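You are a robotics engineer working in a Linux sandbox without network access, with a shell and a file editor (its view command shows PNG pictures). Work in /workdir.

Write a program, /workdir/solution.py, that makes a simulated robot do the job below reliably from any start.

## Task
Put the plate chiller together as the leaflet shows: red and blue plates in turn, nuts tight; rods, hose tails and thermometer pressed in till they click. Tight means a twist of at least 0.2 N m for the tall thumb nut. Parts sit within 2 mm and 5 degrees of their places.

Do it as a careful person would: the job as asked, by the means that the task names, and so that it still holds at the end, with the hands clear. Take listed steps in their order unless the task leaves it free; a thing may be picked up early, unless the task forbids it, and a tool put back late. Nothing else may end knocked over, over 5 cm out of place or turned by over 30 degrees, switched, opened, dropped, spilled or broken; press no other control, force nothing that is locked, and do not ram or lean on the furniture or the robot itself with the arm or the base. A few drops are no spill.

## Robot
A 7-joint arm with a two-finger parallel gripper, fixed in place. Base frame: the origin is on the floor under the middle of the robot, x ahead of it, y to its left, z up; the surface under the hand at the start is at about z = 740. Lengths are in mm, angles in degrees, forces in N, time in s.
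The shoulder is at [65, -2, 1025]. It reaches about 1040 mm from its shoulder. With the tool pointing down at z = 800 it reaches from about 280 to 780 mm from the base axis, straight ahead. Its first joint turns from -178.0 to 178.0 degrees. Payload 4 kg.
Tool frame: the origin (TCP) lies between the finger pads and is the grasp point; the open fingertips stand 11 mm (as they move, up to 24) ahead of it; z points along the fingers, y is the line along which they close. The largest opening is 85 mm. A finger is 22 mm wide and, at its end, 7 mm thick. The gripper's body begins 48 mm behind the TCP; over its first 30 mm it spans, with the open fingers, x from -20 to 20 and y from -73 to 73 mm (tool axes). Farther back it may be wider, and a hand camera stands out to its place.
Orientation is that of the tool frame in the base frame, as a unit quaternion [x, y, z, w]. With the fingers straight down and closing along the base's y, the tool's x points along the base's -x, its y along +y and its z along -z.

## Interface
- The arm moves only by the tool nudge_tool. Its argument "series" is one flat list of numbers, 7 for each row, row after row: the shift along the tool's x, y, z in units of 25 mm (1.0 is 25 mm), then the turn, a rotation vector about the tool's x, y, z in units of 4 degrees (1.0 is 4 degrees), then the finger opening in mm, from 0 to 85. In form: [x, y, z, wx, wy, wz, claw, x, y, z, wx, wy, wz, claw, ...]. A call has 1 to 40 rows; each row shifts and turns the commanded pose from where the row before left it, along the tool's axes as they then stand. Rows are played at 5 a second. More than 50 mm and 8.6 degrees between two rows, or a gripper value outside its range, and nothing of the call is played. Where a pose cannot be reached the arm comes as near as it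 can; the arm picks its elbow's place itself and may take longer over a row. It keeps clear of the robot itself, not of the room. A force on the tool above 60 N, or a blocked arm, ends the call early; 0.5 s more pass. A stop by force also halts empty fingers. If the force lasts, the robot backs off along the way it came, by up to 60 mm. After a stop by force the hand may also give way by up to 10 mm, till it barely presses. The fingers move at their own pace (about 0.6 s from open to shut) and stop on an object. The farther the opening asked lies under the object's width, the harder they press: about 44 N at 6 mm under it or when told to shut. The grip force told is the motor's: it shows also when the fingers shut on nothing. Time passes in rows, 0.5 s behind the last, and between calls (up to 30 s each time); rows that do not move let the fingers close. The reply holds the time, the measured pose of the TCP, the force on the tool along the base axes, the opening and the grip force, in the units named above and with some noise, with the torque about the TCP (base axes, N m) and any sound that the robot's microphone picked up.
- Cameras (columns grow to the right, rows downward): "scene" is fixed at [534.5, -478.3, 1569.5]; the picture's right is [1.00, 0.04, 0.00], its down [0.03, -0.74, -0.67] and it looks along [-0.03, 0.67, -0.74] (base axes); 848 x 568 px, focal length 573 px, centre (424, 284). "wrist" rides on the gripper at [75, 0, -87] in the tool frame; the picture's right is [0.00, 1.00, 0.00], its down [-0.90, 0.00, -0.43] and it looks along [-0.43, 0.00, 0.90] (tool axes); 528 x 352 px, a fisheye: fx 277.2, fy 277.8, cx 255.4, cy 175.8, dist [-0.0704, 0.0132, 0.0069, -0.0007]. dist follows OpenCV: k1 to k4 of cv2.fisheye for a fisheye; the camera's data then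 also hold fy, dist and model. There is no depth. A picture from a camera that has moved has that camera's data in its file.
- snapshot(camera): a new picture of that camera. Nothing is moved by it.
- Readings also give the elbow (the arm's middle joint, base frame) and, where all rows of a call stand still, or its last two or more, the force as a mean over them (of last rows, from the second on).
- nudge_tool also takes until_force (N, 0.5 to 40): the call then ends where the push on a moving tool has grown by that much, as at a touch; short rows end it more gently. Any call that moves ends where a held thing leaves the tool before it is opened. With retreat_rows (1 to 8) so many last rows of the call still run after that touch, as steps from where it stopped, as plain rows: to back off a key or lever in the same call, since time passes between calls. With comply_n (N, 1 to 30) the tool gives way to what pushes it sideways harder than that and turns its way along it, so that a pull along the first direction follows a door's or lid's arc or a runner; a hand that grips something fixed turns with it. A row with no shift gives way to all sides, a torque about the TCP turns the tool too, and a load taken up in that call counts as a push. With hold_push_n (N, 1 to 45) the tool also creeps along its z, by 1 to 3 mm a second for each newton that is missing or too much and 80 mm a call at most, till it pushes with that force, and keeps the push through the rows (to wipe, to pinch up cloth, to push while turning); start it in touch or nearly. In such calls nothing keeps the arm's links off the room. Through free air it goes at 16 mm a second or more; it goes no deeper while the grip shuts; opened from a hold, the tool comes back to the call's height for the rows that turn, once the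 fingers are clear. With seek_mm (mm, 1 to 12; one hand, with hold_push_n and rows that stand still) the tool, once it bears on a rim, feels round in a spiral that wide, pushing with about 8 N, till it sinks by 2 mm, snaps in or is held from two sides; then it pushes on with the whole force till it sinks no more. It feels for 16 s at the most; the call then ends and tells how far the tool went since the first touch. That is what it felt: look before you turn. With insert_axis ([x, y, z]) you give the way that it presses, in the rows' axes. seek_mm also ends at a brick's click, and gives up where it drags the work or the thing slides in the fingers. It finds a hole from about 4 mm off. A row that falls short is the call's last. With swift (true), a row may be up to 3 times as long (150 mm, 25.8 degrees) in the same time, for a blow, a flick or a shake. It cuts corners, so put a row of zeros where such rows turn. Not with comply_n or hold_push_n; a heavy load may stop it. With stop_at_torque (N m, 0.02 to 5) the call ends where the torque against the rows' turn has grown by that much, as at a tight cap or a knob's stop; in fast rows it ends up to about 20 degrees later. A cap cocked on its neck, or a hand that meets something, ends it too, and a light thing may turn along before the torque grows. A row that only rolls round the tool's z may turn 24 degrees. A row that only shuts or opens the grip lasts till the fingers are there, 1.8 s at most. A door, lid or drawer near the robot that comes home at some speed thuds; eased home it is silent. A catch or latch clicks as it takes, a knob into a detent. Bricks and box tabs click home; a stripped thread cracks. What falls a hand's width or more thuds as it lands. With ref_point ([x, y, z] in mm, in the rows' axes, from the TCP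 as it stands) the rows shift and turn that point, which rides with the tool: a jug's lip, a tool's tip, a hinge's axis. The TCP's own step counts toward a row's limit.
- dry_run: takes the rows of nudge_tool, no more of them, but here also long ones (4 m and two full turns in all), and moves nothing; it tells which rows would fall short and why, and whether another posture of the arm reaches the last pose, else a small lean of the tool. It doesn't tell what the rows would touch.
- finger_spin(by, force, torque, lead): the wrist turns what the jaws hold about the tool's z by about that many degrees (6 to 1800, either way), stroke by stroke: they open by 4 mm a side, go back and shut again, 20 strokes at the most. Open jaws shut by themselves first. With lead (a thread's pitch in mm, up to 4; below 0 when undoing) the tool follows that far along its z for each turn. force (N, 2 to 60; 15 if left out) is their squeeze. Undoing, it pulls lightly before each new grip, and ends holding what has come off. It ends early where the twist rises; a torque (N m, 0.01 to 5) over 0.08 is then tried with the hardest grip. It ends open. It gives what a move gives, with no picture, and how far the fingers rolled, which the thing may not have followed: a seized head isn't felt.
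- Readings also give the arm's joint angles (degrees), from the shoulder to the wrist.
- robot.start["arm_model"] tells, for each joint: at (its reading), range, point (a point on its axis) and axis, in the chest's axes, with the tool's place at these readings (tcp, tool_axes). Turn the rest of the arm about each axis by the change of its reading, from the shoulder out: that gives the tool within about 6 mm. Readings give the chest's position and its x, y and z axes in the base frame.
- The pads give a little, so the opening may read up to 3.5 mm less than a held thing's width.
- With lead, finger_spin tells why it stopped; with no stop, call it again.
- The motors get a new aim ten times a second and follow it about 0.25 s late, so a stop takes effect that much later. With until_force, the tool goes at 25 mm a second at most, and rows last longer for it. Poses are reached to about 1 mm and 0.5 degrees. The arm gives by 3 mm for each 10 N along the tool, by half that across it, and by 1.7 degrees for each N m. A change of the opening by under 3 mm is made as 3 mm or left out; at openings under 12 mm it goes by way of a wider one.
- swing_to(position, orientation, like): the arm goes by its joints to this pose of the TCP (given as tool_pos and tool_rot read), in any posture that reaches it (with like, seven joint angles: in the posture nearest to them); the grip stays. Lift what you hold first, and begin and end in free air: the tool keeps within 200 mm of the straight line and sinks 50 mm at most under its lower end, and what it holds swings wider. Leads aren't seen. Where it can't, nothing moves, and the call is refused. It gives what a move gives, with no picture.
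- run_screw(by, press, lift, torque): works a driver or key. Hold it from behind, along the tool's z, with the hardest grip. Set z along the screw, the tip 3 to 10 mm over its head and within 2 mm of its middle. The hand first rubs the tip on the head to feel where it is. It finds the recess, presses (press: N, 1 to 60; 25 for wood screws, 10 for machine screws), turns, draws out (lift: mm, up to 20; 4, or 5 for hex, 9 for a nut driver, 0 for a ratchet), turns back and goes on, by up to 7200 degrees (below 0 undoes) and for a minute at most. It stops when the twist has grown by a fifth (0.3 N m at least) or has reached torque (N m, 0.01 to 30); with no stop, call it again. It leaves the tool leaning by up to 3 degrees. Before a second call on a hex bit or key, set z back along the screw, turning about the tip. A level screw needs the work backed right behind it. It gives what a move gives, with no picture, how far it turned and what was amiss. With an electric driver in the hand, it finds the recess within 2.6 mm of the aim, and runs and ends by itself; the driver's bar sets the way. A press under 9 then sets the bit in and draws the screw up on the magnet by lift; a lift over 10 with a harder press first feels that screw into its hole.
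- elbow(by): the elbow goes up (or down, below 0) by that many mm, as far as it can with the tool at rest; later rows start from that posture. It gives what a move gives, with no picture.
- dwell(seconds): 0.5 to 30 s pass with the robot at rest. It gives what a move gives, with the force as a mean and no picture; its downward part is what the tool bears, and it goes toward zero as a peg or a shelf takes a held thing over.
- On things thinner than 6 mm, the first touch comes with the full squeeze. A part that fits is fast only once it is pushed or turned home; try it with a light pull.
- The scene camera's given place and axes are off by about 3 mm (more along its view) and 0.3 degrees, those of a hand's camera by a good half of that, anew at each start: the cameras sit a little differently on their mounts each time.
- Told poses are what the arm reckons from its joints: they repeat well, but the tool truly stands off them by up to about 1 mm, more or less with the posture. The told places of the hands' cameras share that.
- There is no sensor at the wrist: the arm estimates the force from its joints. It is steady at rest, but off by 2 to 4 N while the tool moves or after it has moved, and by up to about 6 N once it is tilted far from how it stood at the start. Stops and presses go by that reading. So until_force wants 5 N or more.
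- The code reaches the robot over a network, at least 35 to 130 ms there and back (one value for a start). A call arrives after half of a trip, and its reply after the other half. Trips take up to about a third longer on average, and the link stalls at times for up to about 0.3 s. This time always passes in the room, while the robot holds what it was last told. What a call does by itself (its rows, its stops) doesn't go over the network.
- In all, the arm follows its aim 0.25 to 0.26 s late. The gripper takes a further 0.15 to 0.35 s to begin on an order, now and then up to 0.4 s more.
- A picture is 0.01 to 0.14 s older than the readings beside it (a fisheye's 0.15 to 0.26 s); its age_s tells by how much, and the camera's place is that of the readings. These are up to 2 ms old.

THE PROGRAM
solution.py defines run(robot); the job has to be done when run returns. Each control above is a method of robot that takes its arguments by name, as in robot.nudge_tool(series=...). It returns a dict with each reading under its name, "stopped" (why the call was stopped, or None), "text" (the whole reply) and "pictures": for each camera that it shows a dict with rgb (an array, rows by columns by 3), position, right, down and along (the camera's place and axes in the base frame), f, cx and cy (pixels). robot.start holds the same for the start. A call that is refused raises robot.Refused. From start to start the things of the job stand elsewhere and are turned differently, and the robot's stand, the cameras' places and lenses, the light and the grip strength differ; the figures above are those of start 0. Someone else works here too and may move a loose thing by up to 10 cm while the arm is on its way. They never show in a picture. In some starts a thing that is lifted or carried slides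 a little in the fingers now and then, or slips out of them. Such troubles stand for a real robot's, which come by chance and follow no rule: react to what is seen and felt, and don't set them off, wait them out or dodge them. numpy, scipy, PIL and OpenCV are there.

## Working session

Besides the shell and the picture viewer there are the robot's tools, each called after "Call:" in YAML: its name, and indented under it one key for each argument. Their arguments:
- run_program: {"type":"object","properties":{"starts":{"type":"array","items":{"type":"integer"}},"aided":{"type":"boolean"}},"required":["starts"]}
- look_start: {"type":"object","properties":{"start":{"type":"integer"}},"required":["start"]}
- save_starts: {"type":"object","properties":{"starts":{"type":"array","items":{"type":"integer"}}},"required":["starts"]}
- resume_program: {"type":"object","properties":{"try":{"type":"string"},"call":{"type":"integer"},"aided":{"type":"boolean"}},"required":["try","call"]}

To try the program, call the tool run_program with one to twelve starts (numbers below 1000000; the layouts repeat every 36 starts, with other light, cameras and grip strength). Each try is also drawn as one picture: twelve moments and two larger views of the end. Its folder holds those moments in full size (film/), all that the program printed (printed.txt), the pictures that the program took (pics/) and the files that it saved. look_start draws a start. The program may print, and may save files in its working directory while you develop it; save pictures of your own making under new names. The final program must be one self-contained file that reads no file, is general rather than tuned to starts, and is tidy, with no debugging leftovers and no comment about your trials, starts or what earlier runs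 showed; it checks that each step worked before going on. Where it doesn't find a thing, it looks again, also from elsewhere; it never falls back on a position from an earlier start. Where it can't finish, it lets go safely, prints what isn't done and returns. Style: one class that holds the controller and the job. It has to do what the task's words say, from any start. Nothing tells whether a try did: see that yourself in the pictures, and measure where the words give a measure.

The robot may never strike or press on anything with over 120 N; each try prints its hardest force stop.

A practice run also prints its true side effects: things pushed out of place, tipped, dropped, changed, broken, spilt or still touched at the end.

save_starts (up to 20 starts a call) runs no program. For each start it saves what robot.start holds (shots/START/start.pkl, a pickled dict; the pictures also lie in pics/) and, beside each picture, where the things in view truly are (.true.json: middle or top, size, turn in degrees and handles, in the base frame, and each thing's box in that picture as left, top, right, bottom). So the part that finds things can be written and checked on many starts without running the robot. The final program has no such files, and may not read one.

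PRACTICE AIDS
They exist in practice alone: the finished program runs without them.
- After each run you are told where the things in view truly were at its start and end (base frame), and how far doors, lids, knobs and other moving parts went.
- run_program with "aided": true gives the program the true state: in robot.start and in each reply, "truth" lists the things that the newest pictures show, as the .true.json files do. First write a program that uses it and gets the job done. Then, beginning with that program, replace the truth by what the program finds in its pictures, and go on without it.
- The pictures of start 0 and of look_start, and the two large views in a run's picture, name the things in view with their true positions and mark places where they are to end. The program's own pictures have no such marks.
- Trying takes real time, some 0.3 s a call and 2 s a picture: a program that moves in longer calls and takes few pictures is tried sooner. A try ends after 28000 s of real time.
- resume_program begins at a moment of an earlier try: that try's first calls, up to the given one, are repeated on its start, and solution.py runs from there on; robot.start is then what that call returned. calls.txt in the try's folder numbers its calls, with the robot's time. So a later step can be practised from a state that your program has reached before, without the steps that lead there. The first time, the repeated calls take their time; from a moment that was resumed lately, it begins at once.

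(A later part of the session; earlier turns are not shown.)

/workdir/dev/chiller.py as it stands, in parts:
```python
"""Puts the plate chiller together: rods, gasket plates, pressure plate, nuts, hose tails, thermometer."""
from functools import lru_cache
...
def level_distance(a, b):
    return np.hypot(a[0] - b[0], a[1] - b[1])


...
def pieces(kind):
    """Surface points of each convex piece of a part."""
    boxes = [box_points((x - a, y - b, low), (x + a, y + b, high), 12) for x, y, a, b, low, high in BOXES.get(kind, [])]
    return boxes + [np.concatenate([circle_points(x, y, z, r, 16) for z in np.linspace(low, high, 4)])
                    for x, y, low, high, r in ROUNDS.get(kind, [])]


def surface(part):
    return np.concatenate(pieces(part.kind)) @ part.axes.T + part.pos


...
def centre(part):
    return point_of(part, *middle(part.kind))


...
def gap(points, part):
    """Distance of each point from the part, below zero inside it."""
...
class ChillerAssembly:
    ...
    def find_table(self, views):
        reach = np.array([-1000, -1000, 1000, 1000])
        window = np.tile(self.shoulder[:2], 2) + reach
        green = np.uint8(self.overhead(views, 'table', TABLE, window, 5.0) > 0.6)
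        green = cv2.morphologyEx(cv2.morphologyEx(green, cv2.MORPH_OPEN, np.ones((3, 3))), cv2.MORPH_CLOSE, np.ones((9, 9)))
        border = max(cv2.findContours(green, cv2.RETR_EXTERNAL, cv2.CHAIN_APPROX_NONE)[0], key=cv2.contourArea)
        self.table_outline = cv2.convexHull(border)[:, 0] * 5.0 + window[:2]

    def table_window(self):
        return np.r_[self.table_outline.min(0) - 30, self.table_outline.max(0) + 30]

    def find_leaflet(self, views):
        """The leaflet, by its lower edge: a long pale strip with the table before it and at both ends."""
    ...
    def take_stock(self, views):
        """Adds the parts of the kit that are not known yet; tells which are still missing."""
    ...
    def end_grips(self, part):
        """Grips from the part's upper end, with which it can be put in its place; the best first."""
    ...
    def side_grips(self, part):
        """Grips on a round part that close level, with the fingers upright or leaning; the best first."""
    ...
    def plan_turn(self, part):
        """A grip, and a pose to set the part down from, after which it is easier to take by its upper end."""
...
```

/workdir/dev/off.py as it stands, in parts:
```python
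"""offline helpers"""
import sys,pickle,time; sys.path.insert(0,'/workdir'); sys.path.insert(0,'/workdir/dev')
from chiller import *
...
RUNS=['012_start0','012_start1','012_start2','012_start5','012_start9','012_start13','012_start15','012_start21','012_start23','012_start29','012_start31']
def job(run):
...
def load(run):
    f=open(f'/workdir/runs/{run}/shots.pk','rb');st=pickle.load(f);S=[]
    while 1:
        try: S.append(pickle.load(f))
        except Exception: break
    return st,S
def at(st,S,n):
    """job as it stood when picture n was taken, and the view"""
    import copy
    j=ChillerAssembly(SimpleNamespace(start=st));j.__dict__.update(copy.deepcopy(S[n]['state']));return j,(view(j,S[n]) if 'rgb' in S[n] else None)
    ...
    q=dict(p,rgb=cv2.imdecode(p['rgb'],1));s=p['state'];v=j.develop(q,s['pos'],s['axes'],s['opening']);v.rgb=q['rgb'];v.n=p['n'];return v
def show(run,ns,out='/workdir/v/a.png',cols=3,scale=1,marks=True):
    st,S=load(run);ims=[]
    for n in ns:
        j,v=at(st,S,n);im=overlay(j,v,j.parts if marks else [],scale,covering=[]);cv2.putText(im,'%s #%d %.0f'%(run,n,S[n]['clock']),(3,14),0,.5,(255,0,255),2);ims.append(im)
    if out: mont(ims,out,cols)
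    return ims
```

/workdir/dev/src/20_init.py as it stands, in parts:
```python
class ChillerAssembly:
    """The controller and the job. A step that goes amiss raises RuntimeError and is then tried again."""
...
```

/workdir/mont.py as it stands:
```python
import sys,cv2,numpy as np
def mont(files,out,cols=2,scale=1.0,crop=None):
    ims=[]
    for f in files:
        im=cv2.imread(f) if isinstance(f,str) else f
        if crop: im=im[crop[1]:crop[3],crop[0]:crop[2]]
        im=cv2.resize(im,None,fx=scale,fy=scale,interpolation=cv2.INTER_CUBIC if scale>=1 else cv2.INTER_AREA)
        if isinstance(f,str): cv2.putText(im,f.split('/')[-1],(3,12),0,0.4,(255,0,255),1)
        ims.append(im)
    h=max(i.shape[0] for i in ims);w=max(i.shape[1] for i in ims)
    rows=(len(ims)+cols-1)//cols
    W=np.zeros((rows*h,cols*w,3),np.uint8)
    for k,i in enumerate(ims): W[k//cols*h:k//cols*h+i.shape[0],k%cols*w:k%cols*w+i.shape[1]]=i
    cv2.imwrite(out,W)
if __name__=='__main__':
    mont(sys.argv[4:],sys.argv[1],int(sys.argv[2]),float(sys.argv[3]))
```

```bash
cd /workdir; awk 'NR>=296 && NR<=450 {printf "%s:%.1f%s ", $1, $2-p, substr($4,1,1); } {p=$2}' runs/014_start0/calls.txt; echo; for s in 0 13 21; do echo == $s; grep "wring\|tighten\|the torque grew" runs/014_start$s/log.txt | sed 's/; the commanded.*//; s/: the torque grew by the amount asked//' | cut -c1-120 | tr -s ' ' | tr '\n' ';' | cut -c1-3200; echo; done
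```

```text
296:1.6n 297:2.8n 298:0.8n 299:1.7n 300:8.2n 301:1.4n 302:5.1n 303:0.9n 304:1.5n 305:8.2n 306:1.8n 307:5.2n 308:0.8n 309:1.5n 310:11.7n 311:1.8n 312:5.3n 313:0.8n 314:0.9n 315:1.4n 316:14.0n 317:1.5n 318:5.3n 319:0.8n 320:1.7n 321:8.1n 322:1.7n 323:5.2n 324:0.9n 325:1.9n 326:8.2n 327:1.8n 328:5.4n 329:0.9n 330:1.4n 331:12.8n 332:1.9n 333:5.3n 334:0.8n 335:1.4n 336:8.6n 337:0.9n 338:1.1d 339:1.5n 340:1.1d 341:1.1n 342:1.0n 343:5.1n 344:1.6n 345:1.2d 346:0.1s 347:1.0n 348:2.0n 349:1.5n 350:1.0n 351:1.5n 352:2.6s 353:2.1n 354:1.1d 355:0.2s 356:1.5n 357:0.8n 358:2.4n 359:1.5n 360:1.0n 361:1.3n 362:1.1d 363:0.1s 364:1.1n 365:1.6n 366:2.5n 367:0.8n 368:1.5n 369:11.7n 370:1.8n 371:4.8n 372:1.0n 373:1.4n 374:4.7n 375:0.9n 376:1.1d 377:0.9n 378:1.1d 379:0.9n 380:1.1d 381:0.8n 382:1.2d 383:0.8n 384:1.1d 385:0.9n 386:1.1d 387:0.9n 388:1.1d 389:0.9n 390:1.1d 391:0.8n 392:1.2d 393:0.8n 394:1.1d 395:0.8n 396:1.2d 397:1.0n 398:1.1d 399:0.9n 400:1.1d 401:0.8n 402:1.2d 403:1.2n 404:1.1d 405:1.1n 406:3.4n 407:0.8n 408:1.5n 409:5.5n 410:0.8n 411:1.2d 412:0.8n 413:1.2d 414:0.8n 415:1.1d 416:0.9n 417:1.1d 418:0.9n 419:1.1d 420:0.8n 421:1.2d 422:0.8n 423:1.1d 424:0.9n 425:1.1d 426:0.9n 427:1.1d 428:0.8n 429:1.2d 430:0.8n 431:1.2d 432:0.8n 433:1.2d 434:0.8n 435:1.2d 436:0.8n 437:1.2d 438:1.8n 439:1.2d 440:1.2n 441:3.5n 442:0.8n 443:1.5n 444:9.3n 445:1.4n 446:4.8n 447:0.8n 448:1.4n 449:8.2n 450:1.9n 
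== 0
 654.8 > [565.3 299.5 836.8] F [-1.6, -0.1, 1.4] g 24.8 ['stopped in row 10; 659.4 wring: True twist 0.57 j7 -71; 661.5 tighten: 1959 deg; 725.1 > [443.2 308.4 839. ] F [-1.8, -1.6, 0.3] g 25.2 ['stopped in row 4; 755.3 wring: False twist -0.05 j7 -36; 767.6 > [442.4 309.1 839.7] F [-2.6, 0.2, 0.0] g 24.8 ['stopped in row 5; 798.4 wring: False twist 0.03 j7 -28; 888.2 > [442.8 305.8 837.6] F [-3.3, 1.1, 1.2] g 24.8 ['stopped in row 13; 904.2 wring: False twist 0.03 j7 -164; 914.5 > [441.7 307.6 840.9] F [-4.1, 0.9, 0.2] g 25.9 ['stopped in row 1; 945.5 wring: False twist 0.14 j7 22; 953.0 > [442.6 307.1 839.6] F [-1.4, 0.1, 0.8] g 24.8 ['stopped in row 2; 985.5 wring: False twist 0.28 j7 54; 992.2 > [442.2 306.8 840.3] F [-1.6, -1.0, 0.0] g 24.8 ['stopped in row 1;1024.4 wring: False twist 0.00 j7 63;1031.0 > [442.7 307.2 840.1] F [-0.5, 0.3, 0.4] g 24.8 ['stopped in row 2;1035.6 wring: True twist 0.48 j7 122;1037.7 tighten: 1982 deg;1103.2 > [501.6 244. 838.8] F [-1.3, 1.8, 0.7] g 25.5 ['stopped in row 2;1133.9 wring: False twist 0.03 j7 -1;1258.0 > [503.2 245. 838.5] F [-1.3, -1.1, 0.2] g 24.8 ['stopped in row 6;1288.5 wring: False twist 0.06 j7 -65;1297.1 > [501.5 242.6 840.6] F [-3.0, 1.9, 2.0] g 24.8 ['stopped in row 1;1327.6 wring: False twist -0.04 j7 55;1334.0 > [501.9 242.4 840.3] F [-2.5, 1.8, 1.2] g 25.9 ['stopped in row 1;1365.7 wring: True twist 0.53 j7 72;1367.8 tighten: 2103 deg;1487.4 > [503.3 364.6 840.3] F [-2.1, 0.6, 0.7] g 24.8 ['stopped in row 1;1518.3 wring: False twist 0.03 j7 40;1569.0 > [506.1 362.4 836.8] F [-1.3, 2.3, 1.4] g 24.8 ['stopped in row 11;1600.0 wring: False twist 0.11 j7 -160;1610.4 > [503.9 364.5 839.8] F [-2.0, 1.1, -1.1] g 24.8 ['stopped in row 2;1641.3 wring: False twist 0.22 j7 24;1648.5 > [504.2 364.1 840.5] F [-1.3, -0.3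, 1.2] g 24.8 ['stopped in row 2;1675.1 wring: True twist 0.53 j7 69;1677.1 tighten: 2009 deg;1693.0 > [563.4 299.8 840.4] F [-0.1, 0.8, -0.1] g 24.8 ['stopped in row 2;1697.5 wring: True twist 0.57 j7 99;1699.6 tighten: 17 deg;1713.3 > [501.8 242.8 840.1] F [-0.1, 0.6, 0.3] g 24.8 ['stopped in row 1;1718.3 wring: True twist 0.49 j7 109;1720.4 tighten: 14 deg;1735.1 > [504.7 364.8 840.7] F [-1.6, -1.6, 0.0] g 25.2 ['stopped in row 1;1752.5 wring: True twist 0.49 j7 96;1755.4 tighten: 33 deg;1793.2 !! tighten the fingers do not get round the thumb nut [438.8 403.9 971.8] [51.4 36.4 9. 69. -5.6 75. -8.5];

== 13
 570.1 > [589.7 300.6 840.5] F [0.9, 0.1, -1.3] g 24.8 ['stopped in row 2; 599.1 wring: False twist 0.01 j7 16; 679.6 > [589.4 300.8 840. ] F [-0.4, -1.4, -2.1] g 24.8 ['stopped in row 2; 708.9 wring: False twist 0.01 j7 21; 718.0 > [590.1 300.1 840. ] F [0.3, -1.9, -1.4] g 25.2 ['stopped in row 5; 726.2 wring: True twist 0.39 j7 47; 728.2 tighten: 2065 deg; 768.4 > [479.5 248.1 836.8] F [1.4, -1.1, 1.3] g 25.6 ['stopped in row 3; 798.5 wring: False twist 0.04 j7 6; 927.9 > [481.3 246.6 839.6] F [1.8, -1.9, -0.6] g 25.6 ['stopped in row 10; 934.1 wring: False twist 0.09 j7 -82; 945.8 > [480.4 247.2 840.3] F [0.3, -0.3, -1.8] g 24.8 ['stopped in row 4; 972.9 wring: False twist 0.27 j7 -11; 980.7 > [480.4 246.7 839.6] F [0.1, -2.8, 0.1] g 24.8 ['stopped in row 1; 985.1 wring: True twist 0.50 j7 115; 987.0 tighten: 1865 deg;1035.1 > [565.2 220.7 840.1] F [0.7, -0.6, -2.6] g 24.8 ['stopped in row 6;1064.1 wring: False twist 0.04 j7 -54;1097.5 > [564.9 221.2 837.4] F [0.7, -2.2, -1.9] g 24.8 ['stopped in row 5;1117.1 wring: False twist 0.19 j7 -14;1125.0 > [564. 220.3 841. ] F [0.1, -3.3, 0.3] g 26.0 ['stopped in row 2;1154.2 wring: False twist 0.11 j7 44;1226.4 > [564.8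 219.9 840.3] F [-0.2, -1.4, -0.5] g 24.8 ['stopped in row 11;1255.5 wring: False twist -0.07 j7 -151;1287.2 > [565.1 220.4 836.8] F [1.2, 0.1, -0.9] g 24.8 ['stopped in row 8;1293.5 wring: False twist 0.07 j7 -52;1301.5 > [564.5 220.5 839.8] F [0.5, -0.3, -1.1] g 25.6 ['stopped in row 1;1315.4 wring: False twist 0.16 j7 88;1325.5 > [564.1 220.9 839.9] F [-1.2, -2.3, -1.0] g 24.8 ['stopped in row 4;1329.9 wring: False twist 0.13 j7 66;1336.1 > [564.4 220.6 840.1] F [0.9, -2.6, -0.7] g 24.8 ['stopped in row 1;1345.9 wring: True twist 0.66 j7 116;1347.9 tighten: 2153 deg;1392.3 > [505.7 327. 840.4] F [1.4, -2.2, -2.4] g 24.8 ['stopped in row 2;1421.4 wring: False twist -0.02 j7 36;1474.0 > [505.9 326.5 840.2] F [-1.2, -0.7, -0.7] g 26.0 ['stopped in row 8;1503.5 wring: False twist 0.01 j7 -96;1519.6 > [505.7 326.8 840.1] F [1.3, -2.8, -0.2] g 24.8 ['stopped in row 8;1548.6 wring: False twist 0.00 j7 -104;1611.6 > [505.7 326.7 837. ] F [-0.5, -1.1, -3.3] g 24.8 ['stopped in row 3;1640.8 wring: False twist 0.07 j7 -3;1648.4 > [506.3 326.6 840.5] F [-1.9, -0.6, -1.3] g 24.8 ['stopped in row 2;1677.3 wring: False twist 0.07 j7 48;1683.6 > [505.8 326.4 840.6] F [-1.2, -2.4, -0.7] g 25.2 ['stopped in row 1;1688.0 wring: False twist 0.12 j7 132;1693.1 > [506.4 327.3 840.6] F [1.9, -4.3, -0.1] g 24.8 ['stopped in row 1;1701.3 wring: True twist 0.62 j7 121;1703.3 tighten: 1957 deg;1716.5 > [506. 326.8 839.7] F [0.3, -2.8, 0.0] g 24.8 ['stopped in row 2;1720.9 wring: True twist 0.66 j7 121;1722.9 tighten: 17 deg;1736.5 > [564.7 220.2 839.8] F [-0.5, -3.2, -1.1] g 24.8 ['stopped in row 2;1740.9 wring: True twist 0.49 j7 116;1742.9 tighten: 22 deg;1756.6 > [592.5 300.2 840.1] F [1.9, 0.2, -1.2] g 25.6 ['stopped in row 2;1762.7 wring: True twist 0.48 j7 105;1764.7 tighten: 35 deg;1809.1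 !! tighten the fingers do not get round the thumb nut [477.7 379.6 972.3] [ 40.7 38.1 -2.6 65.7 1.5 76.3 ;

== 21
 743.3 > [573.1 330.9 837.9] F [0.3, 0.1, 0.7] g 24.8 ['stopped in row 9; 773.9 wring: False twist 0.05 j7 -111; 786.4 > [572.1 331.2 839.9] F [-0.8, 0.3, 0.0] g 24.8 ['stopped in row 3; 816.7 wring: False twist 0.04 j7 2; 825.6 > [571.9 331.2 840.2] F [1.2, 0.5, 2.3] g 24.8 ['stopped in row 3; 850.1 wring: True twist 0.42 j7 36; 852.2 tighten: 1988 deg; 983.6 > [459.2 287.1 839. ] F [-1.2, -0.7, 0.5] g 25.6 ['stopped in row 5;1013.9 wring: False twist 0.08 j7 -46;1062.4 > [459.3 286.4 838.5] F [0.4, 0.6, -1.0] g 24.8 ['stopped in row 8;1092.7 wring: False twist 0.06 j7 -95;1103.7 > [459.1 285.8 840.2] F [2.0, 0.4, 2.6] g 25.6 ['stopped in row 3;1134.1 wring: False twist 0.06 j7 3;1142.1 > [459.3 286.3 840.2] F [1.3, 0.6, 1.0] g 26.0 ['stopped in row 2;1172.0 wring: False twist 0.01 j7 44;1182.7 > [459.4 286.1 839.5] F [0.2, -0.7, 0.4] g 24.8 ['stopped in row 5;1197.1 wring: True twist 0.36 j7 22;1199.2 tighten: 1873 deg;1380.2 > [540.4 253.1 837.5] F [1.3, -0.4, 1.1] g 24.8 ['stopped in row 11;1410.3 wring: False twist 0.10 j7 -152;1420.1 > [541.1 252.4 840.1] F [-0.2, 1.9, 1.0] g 24.8 ['stopped in row 1;1436.5 wring: False twist 0.14 j7 60;1443.1 > [541.2 253. 840.1] F [0.5, -0.1, 1.8] g 24.8 ['stopped in row 2;1453.7 wring: True twist 0.46 j7 109;1455.7 tighten: 2051 deg;1623.4 > [491.2 363.9 838.7] F [1.1, 1.2, 1.6] g 24.8 ['stopped in row 3;1653.8 wring: False twist -0.08 j7 -6;1687.0 > [490.9 364. 838.3] F [0.8, 0.1, 1.1] g 26.0 ['stopped in row 12;1717.2 wring: False twist 0.00 j7 -161;1726.9 > [490.7 363.8 840.1] F [0.6, 1.1, 0.2] g 24.8 ['stopped in row 1;1751.3 wring: True twist 0.59 j7 42;1753.4 tighten: 1962 deg;1770.3 > [540.6 253. 840. ] F [2.2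, 0.3, 2.1] g 24.8 ['stopped in row 2;1774.9 wring: True twist 0.49 j7 84;1777.0 tighten: 20 deg;1791.8 > [573.4 330.6 839.8] F [1.0, -1.0, 1.8] g 25.6 ['stopped in row 1;1798.4 wring: True twist 0.42 j7 110;1800.5 tighten: 13 deg;1814.0 > [456.6 286.3 840.5] F [0.2, 0.8, 1.4] g 25.2 ['stopped in row 1;1818.3 wring: True twist 0.35 j7 120;1820.4 tighten: 6 deg;1833.0 > [490.3 363.9 840.4] F [0.1, 0.6, 0.7] g 26.0 ['stopped in row 1;1845.3 wring: True twist 0.53 j7 111;1847.5 tighten: 24 deg;
```

```bash
cd /workdir; cat > /tmp/mk.py <<'E'
import sys; sys.path.insert(0,'/workdir/dev')
from off import *
out={}
for run in RUNS:
    j,W,st=job(run);S=W[:7]
    j.find_table(S);j.parts=[j.find_leaflet(S)];miss=j.take_stock(S)
    out[run]=(st,j.parts,j.table_outline)
pickle.dump(out,open('/workdir/dev/layouts.pk','wb'))
E
python /tmp/mk.py; cat >> dev/off.py <<'E'
def plan(j,size=430,window=None,marks=()):
    w=j.table_window() if window is None else window;s=size/max(w[2]-w[0],w[3]-w[1])
    im=np.full((size,size,3),255,np.uint8);P=lambda p:np.int32(np.stack([(p[...,0]-w[0])*s,size-(p[...,1]-w[1])*s],-1))
    cv2.polylines(im,[P(j.table_outline)],True,(0,160,0),1)
    for r in (236,728): cv2.circle(im,tuple(int(v) for v in P(j.shoulder)),int(r*s),(200,200,200),1)
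    for p in j.parts:
        c={'red':(0,0,220),'blue':(220,0,0)}.get(p.colour,(60,60,60))
        for q in pieces(p.kind): cv2.polylines(im,[cv2.convexHull(P(q@p.axes.T+p.pos))],True,c,1)
    for m in marks: cv2.circle(im,tuple(int(v) for v in P(m)),int(35*s),(255,0,255),1)
    return im
def layouts():
    for run,(st,parts,outl) in pickle.load(open('/workdir/dev/layouts.pk','rb')).items():
        j=ChillerAssembly(SimpleNamespace(start=st));j.parts=parts;j.table_outline=outl
        for k in('base','block','cover'): setattr(j,k,next(p for p in parts if p.kind==k))
        yield run,j
E
cat > /tmp/b.py <<'E'
import sys; sys.path.insert(0,'/workdir/dev')
from off import *
ims=[]
for run,j in layouts():
    j.parts=[p for p in j.parts if p.kind not in('plate','cover','nut','rod')];bad=[]
    for p in j.parts:
        if p.kind in('tail','thermometer') and not j.end_grips(p):
            try: j.plan_turn(p)
            except RuntimeError: bad.append(centre(p));print(run,p.kind,len(j.side_grips(p)),'r%.0f'%level_distance(p.pos,j.shoulder),[(o.kind,round(gap(surface(p),o).min(),1)) for o in j.parts if o is not p and gap(surface(p),o).min()<40])
    c=j.base.pos[:2]*.6+j.block.pos[:2]*.4
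    im=plan(j,400,np.tile(c,2)+[-330,-330,330,330],bad);cv2.putText(im,run,(3,14),0,.5,(255,0,255),1);ims.append(im)
mont(ims,'/workdir/v/a.png',4)
E
python /tmp/b.py
```

```text
012_start0 tail 0 r540 [('block', np.float64(7.4))]
012_start0 tail 0 r459 [('base', np.float64(30.8)), ('block', np.float64(4.7))]
012_start1 tail 0 r322 [('block', np.float64(8.2))]
012_start2 tail 0 r313 [('tail', np.float64(-0.2))]
012_start5 thermometer 0 r304 [('block', np.float64(11.1)), ('tail', np.float64(15.1))]
012_start15 tail 0 r389 [('block', np.float64(4.3)), ('tail', np.float64(31.0))]
012_start21 tail 0 r512 [('block', np.float64(1.5)), ('thermometer', np.float64(12.1))]
012_start23 tail 0 r490 [('tail', np.float64(4.5))]
012_start23 tail 0 r514 [('base', np.float64(30.2)), ('block', np.float64(1.6))]
012_start29 tail 0 r433 [('block', np.float64(7.2))]
012_start31 tail 0 r348 [('block', np.float64(6.6)), ('thermometer', np.float64(31.5))]
```

View /workdir/v/a.png

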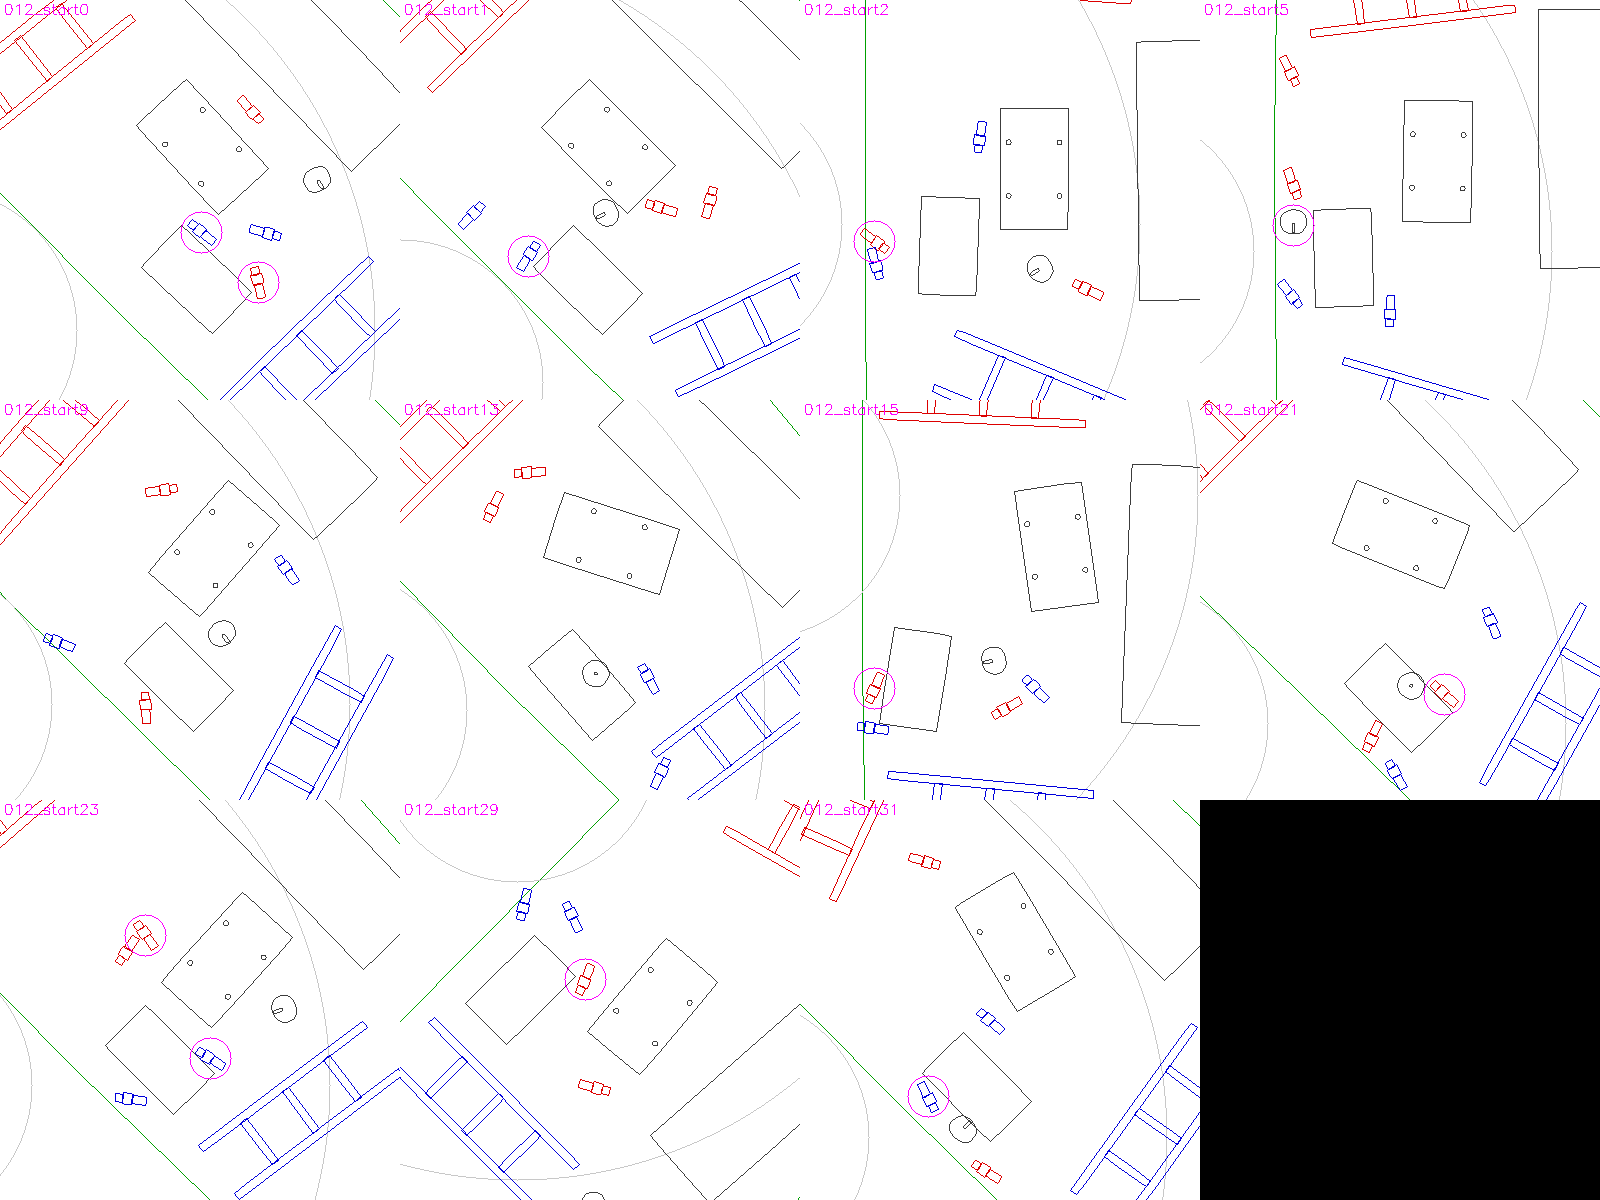

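```bash
cd /workdir; cat > /tmp/b.py <<'E'
import sys; sys.path.insert(0,'/workdir/dev')
from off import *
st,S=load('014_start0');print(st['arm_model']['range'])
ims=show('014_start2',[11,13],None,scale=2)+show('014_start0',[11,55,56,57],None,scale=2)
ims=[im[100:,130:900] for im in ims]
mont(ims,'/workdir/v/a.png',2)
j,v=at(st,S,1);j,v2=at(st,S,2)
cv2.imwrite('/workdir/v/b.png',cv2.resize(np.hstack([v.rgb[:220,100:480],v2.rgb[:220,:380]])[...,::-1],None,fx=2.2,fy=2.2,interpolation=cv2.INTER_CUBIC))
E
python /tmp/b.py; ls v pics | head -60
```

```text
[[-175.0, 175.0], [-126.0, 126.0], [-175.0, 175.0], [2.0, 145.0], [-175.0, 175.0], [-117.0, 117.0], [-175.0, 175.0]]
pics:

v:
a.png
b.png
lay.png
m0.png
m1.png
m2.png
m3.png
m4.png
m5.png
r0.png
r1.png
```

View /workdir/v/a.png

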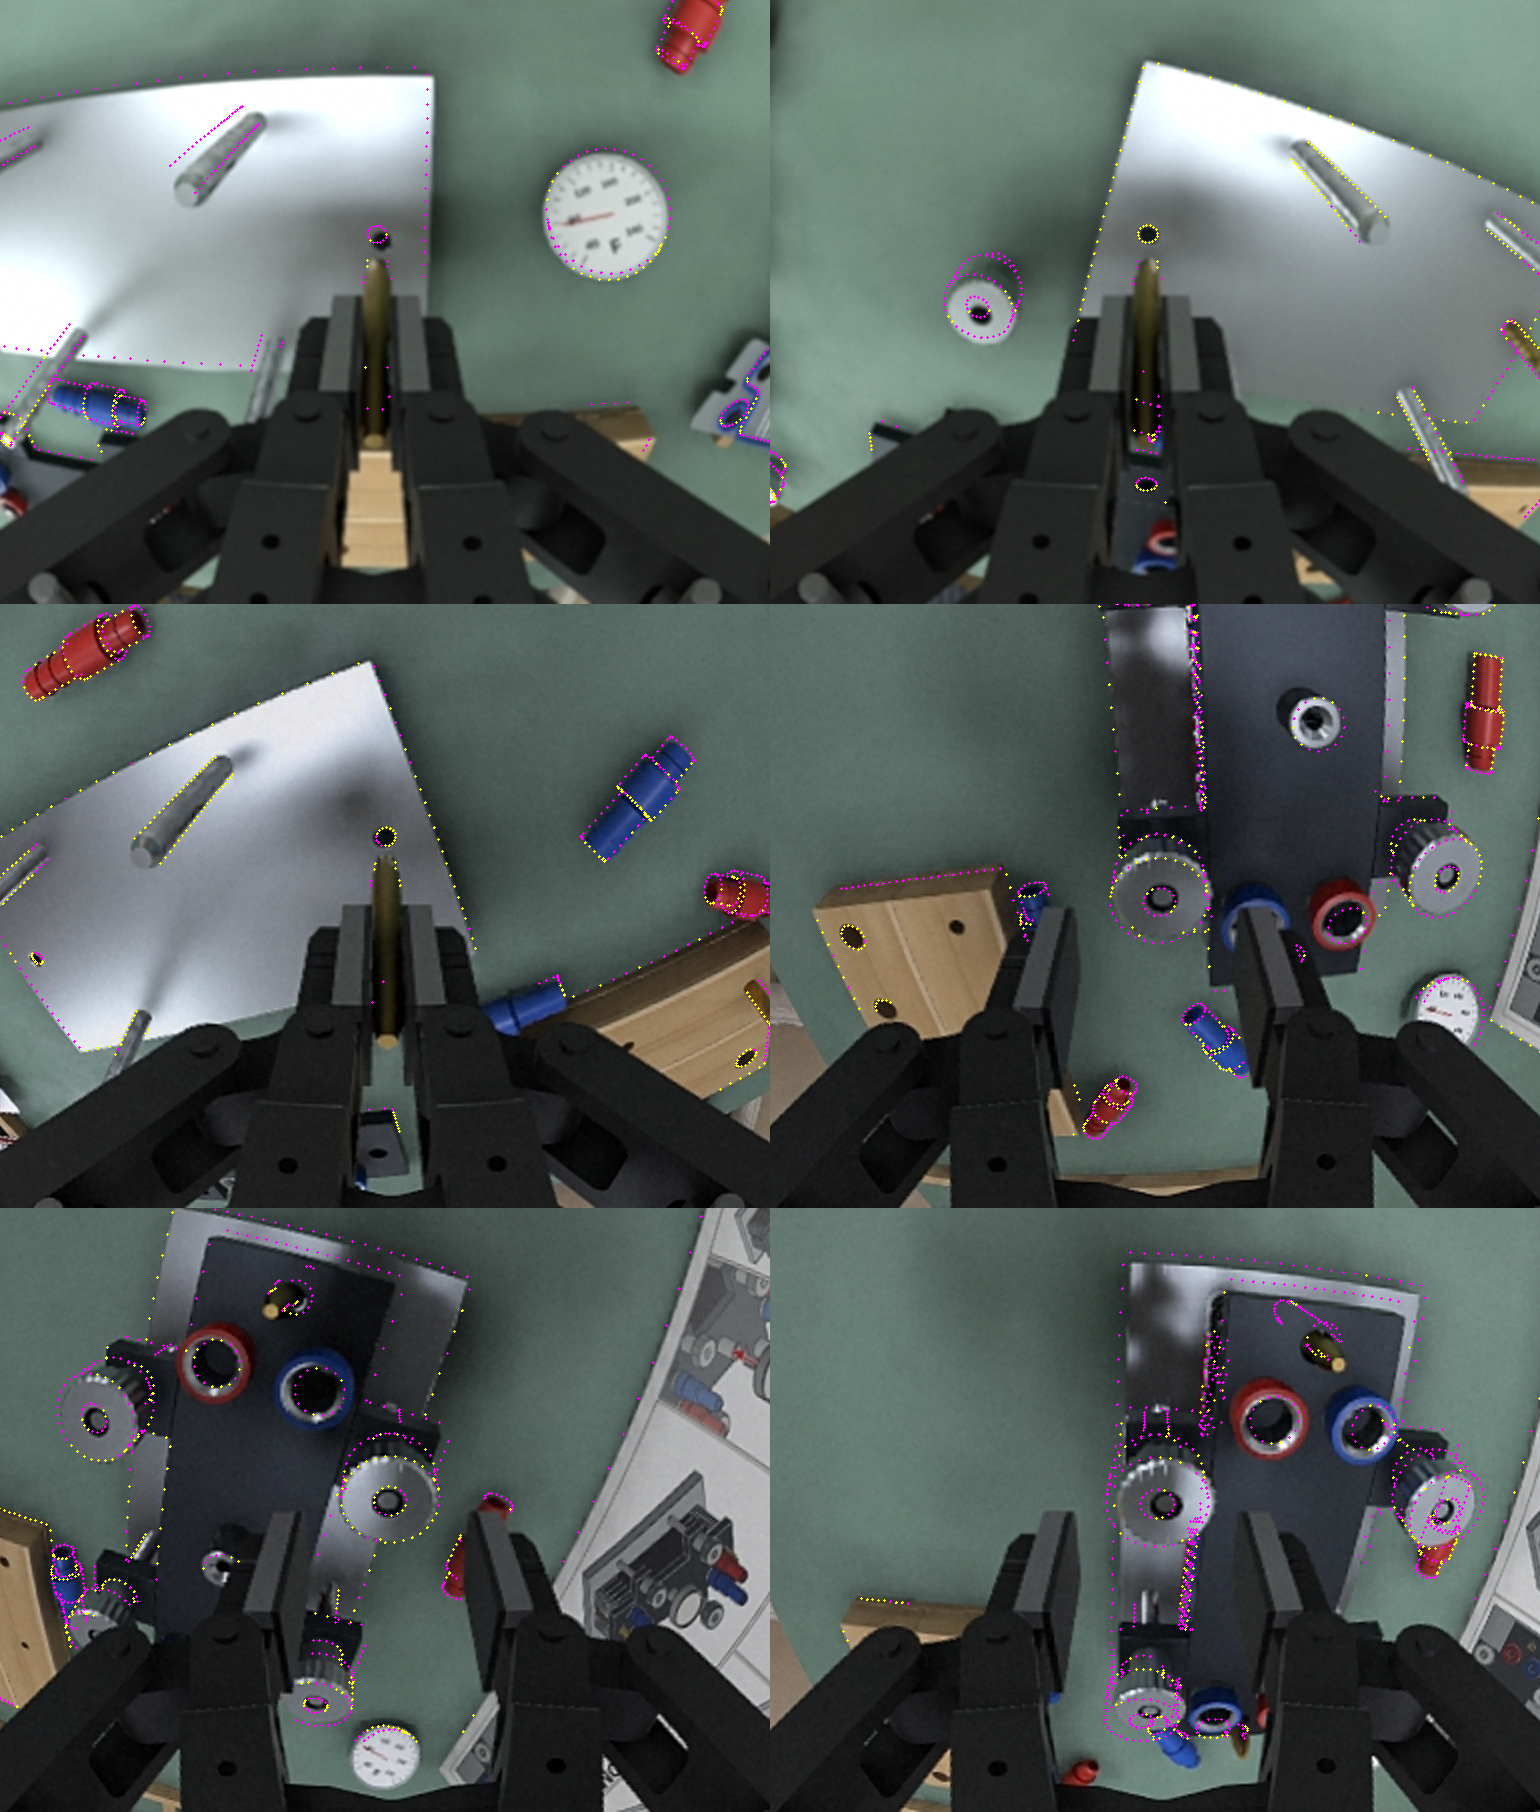

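```bash
cd /workdir; grep -B5 -A7 "!!" runs/014_start21/log.txt | grep -v "travel\|feel\|swing" | cut -c1-170 | head -50; grep -h "draw_nearer" -A6 runs/014_start{0,13,21}/log.txt | cut -c1-150 | head -40; grep -h "heard" runs/014_*/log.txt | grep -o "heard: [a-z]*" | sort | uniq -c; grep -h "lies_flat" runs/014_start{13,21}/log.txt | cut -c1-120
```

```text
  67.3    take guide rod [485.3 108.7 754. ] y-45.7 t0.0 m0.54 lean 0 open 24 cost 0.0
  79.0     confirm: #10 False guide rod [485.3 108.7 754. ] y-45.7 t0.0 m0.14
  79.0     !! take the guide rod is not where it was [485.1 108.5 865.8] [ 34.8  31.7  30.  104.3 -20.2  49.3  19.1]
  80.1    search guide rod [485.3 108.7 754. ] y-45.7 t0.0 m0.14
  93.4    search: #12 guide rod [484.6 105.2 754. ] y-45.7 t0.0 m0.49
  93.4    take guide rod [484.6 105.2 754. ] y-45.7 t0.0 m0.49 lean 0 open 24 cost 0.0
--
 198.0    take blue gasket plate [712.9 -87.8 754. ] y150.7 t0.0 m0.75 lean 0 open 60 cost 6.7
 209.1     confirm: #23 False blue gasket plate [712.9 -87.8 754. ] y150.7 t0.0 m0.32
 209.1     !! take the blue gasket plate is not where it was [713.  -87.7 790.3] [ -6.7  61.7   2.6  51.5  -2.3  67.  -20.2]
 211.1    search blue gasket plate [712.9 -87.8 754. ] y150.7 t0.0 m0.32
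 220.3    search: #25 blue gasket plate [711.4 -91.5 754. ] y150.7 t0.0 m0.76
 220.3    take blue gasket plate [711.4 -91.5 754. ] y150.7 t0.0 m0.76 lean 0 open 60 cost 6.7
--
 568.0    take thumb nut [396.  128.3 740. ] y0.0 t0.0 m0.57 lean 0 open 42 cost 0.1
 577.4     confirm: #55 False thumb nut [396.  128.3 740. ] y0.0 t0.0 m0.16
 577.4     !! take the thumb nut is not where it was [396.1 128.8 802.7] [ 15.   30.5  -7.8 121.2   8.1  28.9 -13.7]
 579.4    search thumb nut [396.  128.3 740. ] y0.0 t0.0 m0.16
 589.6    search: #57 thumb nut [396.1 124.4 740. ] y0.0 t0.0 m0.65
 589.6    take thumb nut [396.1 124.4 740. ] y0.0 t0.0 m0.65 lean 0 open 42 cost 0.1
--
 852.2    take thumb nut [438.7 164.  740. ] y0.0 t0.0 m0.52 lean 0 open 42 cost 0.1
 864.0     confirm: #61 False thumb nut [438.7 164.  740. ] y0.0 t0.0 m0.19
 864.0     !! take the thumb nut is not where it was [438.8 164.1 803. ] [ 32.4  34.4  12.7 112.1 -12.1  34.8  18.1]
 866.0    search thumb nut [438.7 164.  740. ] y0.0 t0.0 m0.19
 879.3    search: #63 thumb nut [439.2 160.9 740. ] y0.0 t0.0 m0.62
 879.3    take thumb nut [439.2 160.9 740. ] y0.0 t0.0 m0.62 lean 0 open 42 cost 0.1
--
1455.7    take thumb nut [639.   70.3 740. ] y0.0 t0.0 m0.66 lean 0 open 42 cost 0.1
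1471.5     confirm: #70 False thumb nut [639.   70.3 740. ] y0.0 t0.0 m0.16
1471.5     !! take the thumb nut is not where it was [639.3  70.5 803.2] [ 26.4  55.1  39.5  75.2 -36.2  62.3  17.5]
1473.5    search thumb nut [639.   70.3 740. ] y0.0 t0.0 m0.16
1486.7    search: #72 thumb nut [638.4  66.7 740. ] y0.0 t0.0 m0.67
1486.7    take thumb nut [638.4  66.7 740. ] y0.0 t0.0 m0.67 lean 0 open 42 cost 0.1
--
1862.4    take: open 17.6 F37 at [-11.1  -0.   32.8]
1869.2         > [579.9 -94.1 770.4] F [3.2, -0.5, 3.8] g 17.6 ['stopped in row 9: the force on the tool changed by as much as was asked; the commanded pose now lies on t
1873.7     !! plan_turn there is no way to grip the red hose tail [ 566.1 -124.9  793.7] [-50.3  61.2 -14.7  87.1 -45.9  61.1 139.5]
1876.1     !! plan_turn there is no way to grip the red hose tail [ 565.8 -124.6  878.4] [-50.7  52.  -15.5  87.5 -44.8  66.7 132.2]
1877.3     !! plan_turn there is no way to grip the red hose tail [ 565.6 -125.2  893.6] [-50.8  50.5 -15.6  87.2 -44.5  67.9 130.8]
1878.6     !! plan_turn there is no way to grip the red hose tail [ 565.7 -124.7  908.4] [-50.8  49.  -15.7  86.8 -44.4  69.2 129.4]
1879.7     !! plan_turn there is no way to grip the red hose tail [ 565.7 -124.6  923.3] [-50.3  47.4 -14.8  86.5 -44.9  70.8 128.5]
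1881.0     !! plan_turn there is no way to grip the red hose tail [ 565.5 -124.5  938.5] [-50.4  46.  -14.9  86.  -44.7  72.  127. ]
1882.3     !! plan_turn there is no way to grip the red hose tail [ 566.3 -124.3  953.4] [-50.4  44.8 -15.1  85.2 -44.5  73.4 125.4]
1883.6     !! plan_turn there is no way to grip the red hose tail [ 565.8 -124.5  968. ] [-50.5  43.5 -15.2  84.5 -44.4  74.7 124. ]
1885.0   !! install a red hose tail could not be put in its place [ 565.5 -124.3  983.4] [-50.6  42.2 -15.3  83.7 -44.3  76.1 122.4]
1886.7  END cpu 49
 379.8    draw_nearer blue gasket plate [786.3  54.4 754. ] y133.7 t0.0 m0.67
 383.8       swing: [ 35.1  38.2   1.1  79.4  -0.2  62.6 -81.5]
 387.5      travel: [764.1  52.2 879.9] e[-0.  -0.5  0.5] j[-8.  7. -1.]
 388.6     confirm: #35 True blue gasket plate [784.3  55.4 754. ] y133.9 t0.0 m0.75
 392.3     travel: [815.9  85.3 803.4] e[-0.  -0.5 -0.6] j[-17.   7.  39.]
 394.1     feel: short -0.5 at [815.7  85.8 773.5] e[-0.2  0.  -0.5]
 398.6     feel: short 0.7 at [748.   20.3 774.4] e[0.6 0.4 0.4]
 400.3    draw_nearer: blue gasket plate [722.8  -3.7 754. ] y133.9 t0.0 m0.75
 400.3    take blue gasket plate [722.8  -3.7 754. ] y133.9 t0.0 m0.75 lean 0 open 60 cost 7.2
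 406.2     travel: [723.2  -3.6 811.7] e[ 0.4  0.1 -0.2] j[  5.  -4. -43.]
 407.8     feel: short -0.5 at [723.1  -3.7 789.4] e[ 0.3  0.  -0.5]
 409.0     confirm: #36 True blue gasket plate [721.5  -5.  754. ] y134.0 t0.0 m0.75
 411.3     feel: short 0.4 at [721.5  -5.1 771.6] e[-0.  -0.1  0.4]
 413.8     feel: short 0.6 at [721.5  -5.1 762.8] e[-0.  -0.1  0.6]
--
 302.9    draw_nearer blue gasket plate [804.1  18.6 754. ] y127.5 t0.0 m0.61
 306.7       swing: [ 30.   39.5   0.7  77.   -0.6  63.6 -46.9]
 310.1      travel: [766.7  18.2 880.1] e[0.5 0.6 0.7] j[-2.  2. -0.]
 311.2     confirm: #29 True blue gasket plate [802.6  17.7 754. ] y127.5 t0.0 m0.72
 314.8     travel: [833.8  42.1 804.4] e[-0.3  0.2 -0.4] j[-20.  -2.  45.]
 316.6     feel: short -0.7 at [834.2  42.1 774.1] e[ 0.1  0.2 -0.7]
 321.0     feel: short -0.0 at [758.7 -15.9 774. ] e[-0.1  0.1 -0.8]
 322.6    draw_nearer: blue gasket plate [734.4 -34.7 754. ] y127.5 t0.0 m0.72
 322.6    take blue gasket plate [734.4 -34.7 754. ] y127.5 t0.0 m0.72 lean 0 open 60 cost 7.2
 328.4     travel: [734.3 -34.2 810.8] e[-0.1  0.5 -1.1] j[ 11. -10. -45.]
 330.1     feel: short -1.5 at [734.  -33.3 788.4] e[-0.4  1.4 -1.5]
 331.1     confirm: #30 True blue gasket plate [733.4 -36.7 754. ] y127.2 t0.0 m0.69
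 333.3     feel: short -0.6 at [733.6 -35.7 770.6] e[ 0.2  1.  -0.6]
 335.7     feel: short -1.0 at [733.8 -35.6 761.2] e[ 0.4  1.1 -1. ]
--
 386.9    draw_nearer blue gasket plate [872.8  70.6 754. ] y127.6 t0.0 m0.56
 390.5       swing: [ 30.   39.3   0.2  77.3   0.2  63.2 -47.6]
 393.9      travel: [819.2  66.3 869.3] e[ 0.1  0.4 -0.1] j[-4.  4. -1.]
 395.0     confirm: #36 False blue gasket plate [872.8  70.6 754. ] y127.6 t0.0 m0.08
 395.0    draw_nearer: blue gasket plate [872.8  70.6 754. ] y127.6 t0.0 m0.08
 395.0    search blue gasket plate [872.8  70.6 754. ] y127.6 t0.0 m0.08
 397.9      travel: [803.2  99.5 919.3] e[-0.2 -0.3 -1. ] j[  9.   4. -51.]
 404.0      travel: [809.8  29.8 920.4] e[ 0.3 -0.   0.1] j[-12.  -1.  51.]
 405.1    search: #38 blue gasket plate [854.8  55.8 754. ] y127.2 t0.0 m0.75
 405.1    draw_nearer blue gasket plate [854.8  55.8 754. ] y127.2 t0.0 m0.75
      7 heard: snap
 165.9    lies_flat: True d[-0.8  0.9 -0.9] red gasket plate [533.4 274.7 754.1] y-17.7 t0.6 m0.78
 198.1    lies_flat: True d[-0.8  0.5 -0.7] blue gasket plate [533.7 274.3 758.5] y162.6 t0.7 m0.71
 235.3    lies_flat: True d[-0.2 -0.2 -0.7] red gasket plate [534.3 273.6 762.7] y-17.4 t0.5 m0.73
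 266.5    lies_flat: True d[-0.3 -0.3 -0.8] blue gasket plate [534.2 273.6 766.8] y162.5 t0.8 m0.71
 302.9    lies_flat: True d[-0.8  0.9 -0.9] red gasket plate [533.6 274.5 770.9] y-17.7 t0.6 m0.75
 351.6    lies_flat: True d[-0.5 -0.  -1.2] blue gasket plate [533.9 273.9 774.8] y162.4 t1.1 m0.67
 386.9    lies_flat: True d[-1.1  0.5 -0.7] red gasket plate [533.4 274.1 779.5] y-17.7 t0.7 m0.75
 453.8    lies_flat: True d[-0.8  1.  -0.9] blue gasket plate [533.6 274.6 783.5] y162.6 t0.8 m0.70
 477.9    lies_flat: True d[ 0.1 -0.   0.4] pressure plate [535. 274. 789.] y162.5 t0.1 m0.67
 198.0    lies_flat: True d[ 0.7  0.2 -0.9] red gasket plate [516.1 308.8 754.1] y-22.2 t0.7 m0.78
 250.7    lies_flat: True d[ 0.3 -0.4 -1.1] blue gasket plate [516.  307.7 758.1] y157.9 t0.7 m0.76
 287.9    lies_flat: True d[-0.5  0.9 -1. ] red gasket plate [515.1 309.2 762.4] y-22.2 t0.8 m0.78
 320.8    lies_flat: True d[-1.   0.3 -1.1] blue gasket plate [514.7 308.3 766.5] y157.7 t0.8 m0.75
 357.5    lies_flat: True d[-0.6  0.1 -0.9] red gasket plate [514.9 308.7 770.9] y-22.1 t0.7 m0.79
 416.8    lies_flat: True d[ 0.4 -0.4 -1. ] blue gasket plate [516.1 307.6 775. ] y158.1 t0.9 m0.74
 453.1    lies_flat: True d[ 0.7  0.4 -1.3] red gasket plate [516.2 308.6 778.9] y-22.4 t0.8 m0.79
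 531.5    lies_flat: True d[ 0.4  0.7 -1. ] blue gasket plate [515.9 308.8 783.4] y158.0 t0.9 m0.73
 568.0    lies_flat: True d[0.1 0.  0.5] pressure plate [515.8 308.4 789.1] y-22.4 t0.5 m0.66
```

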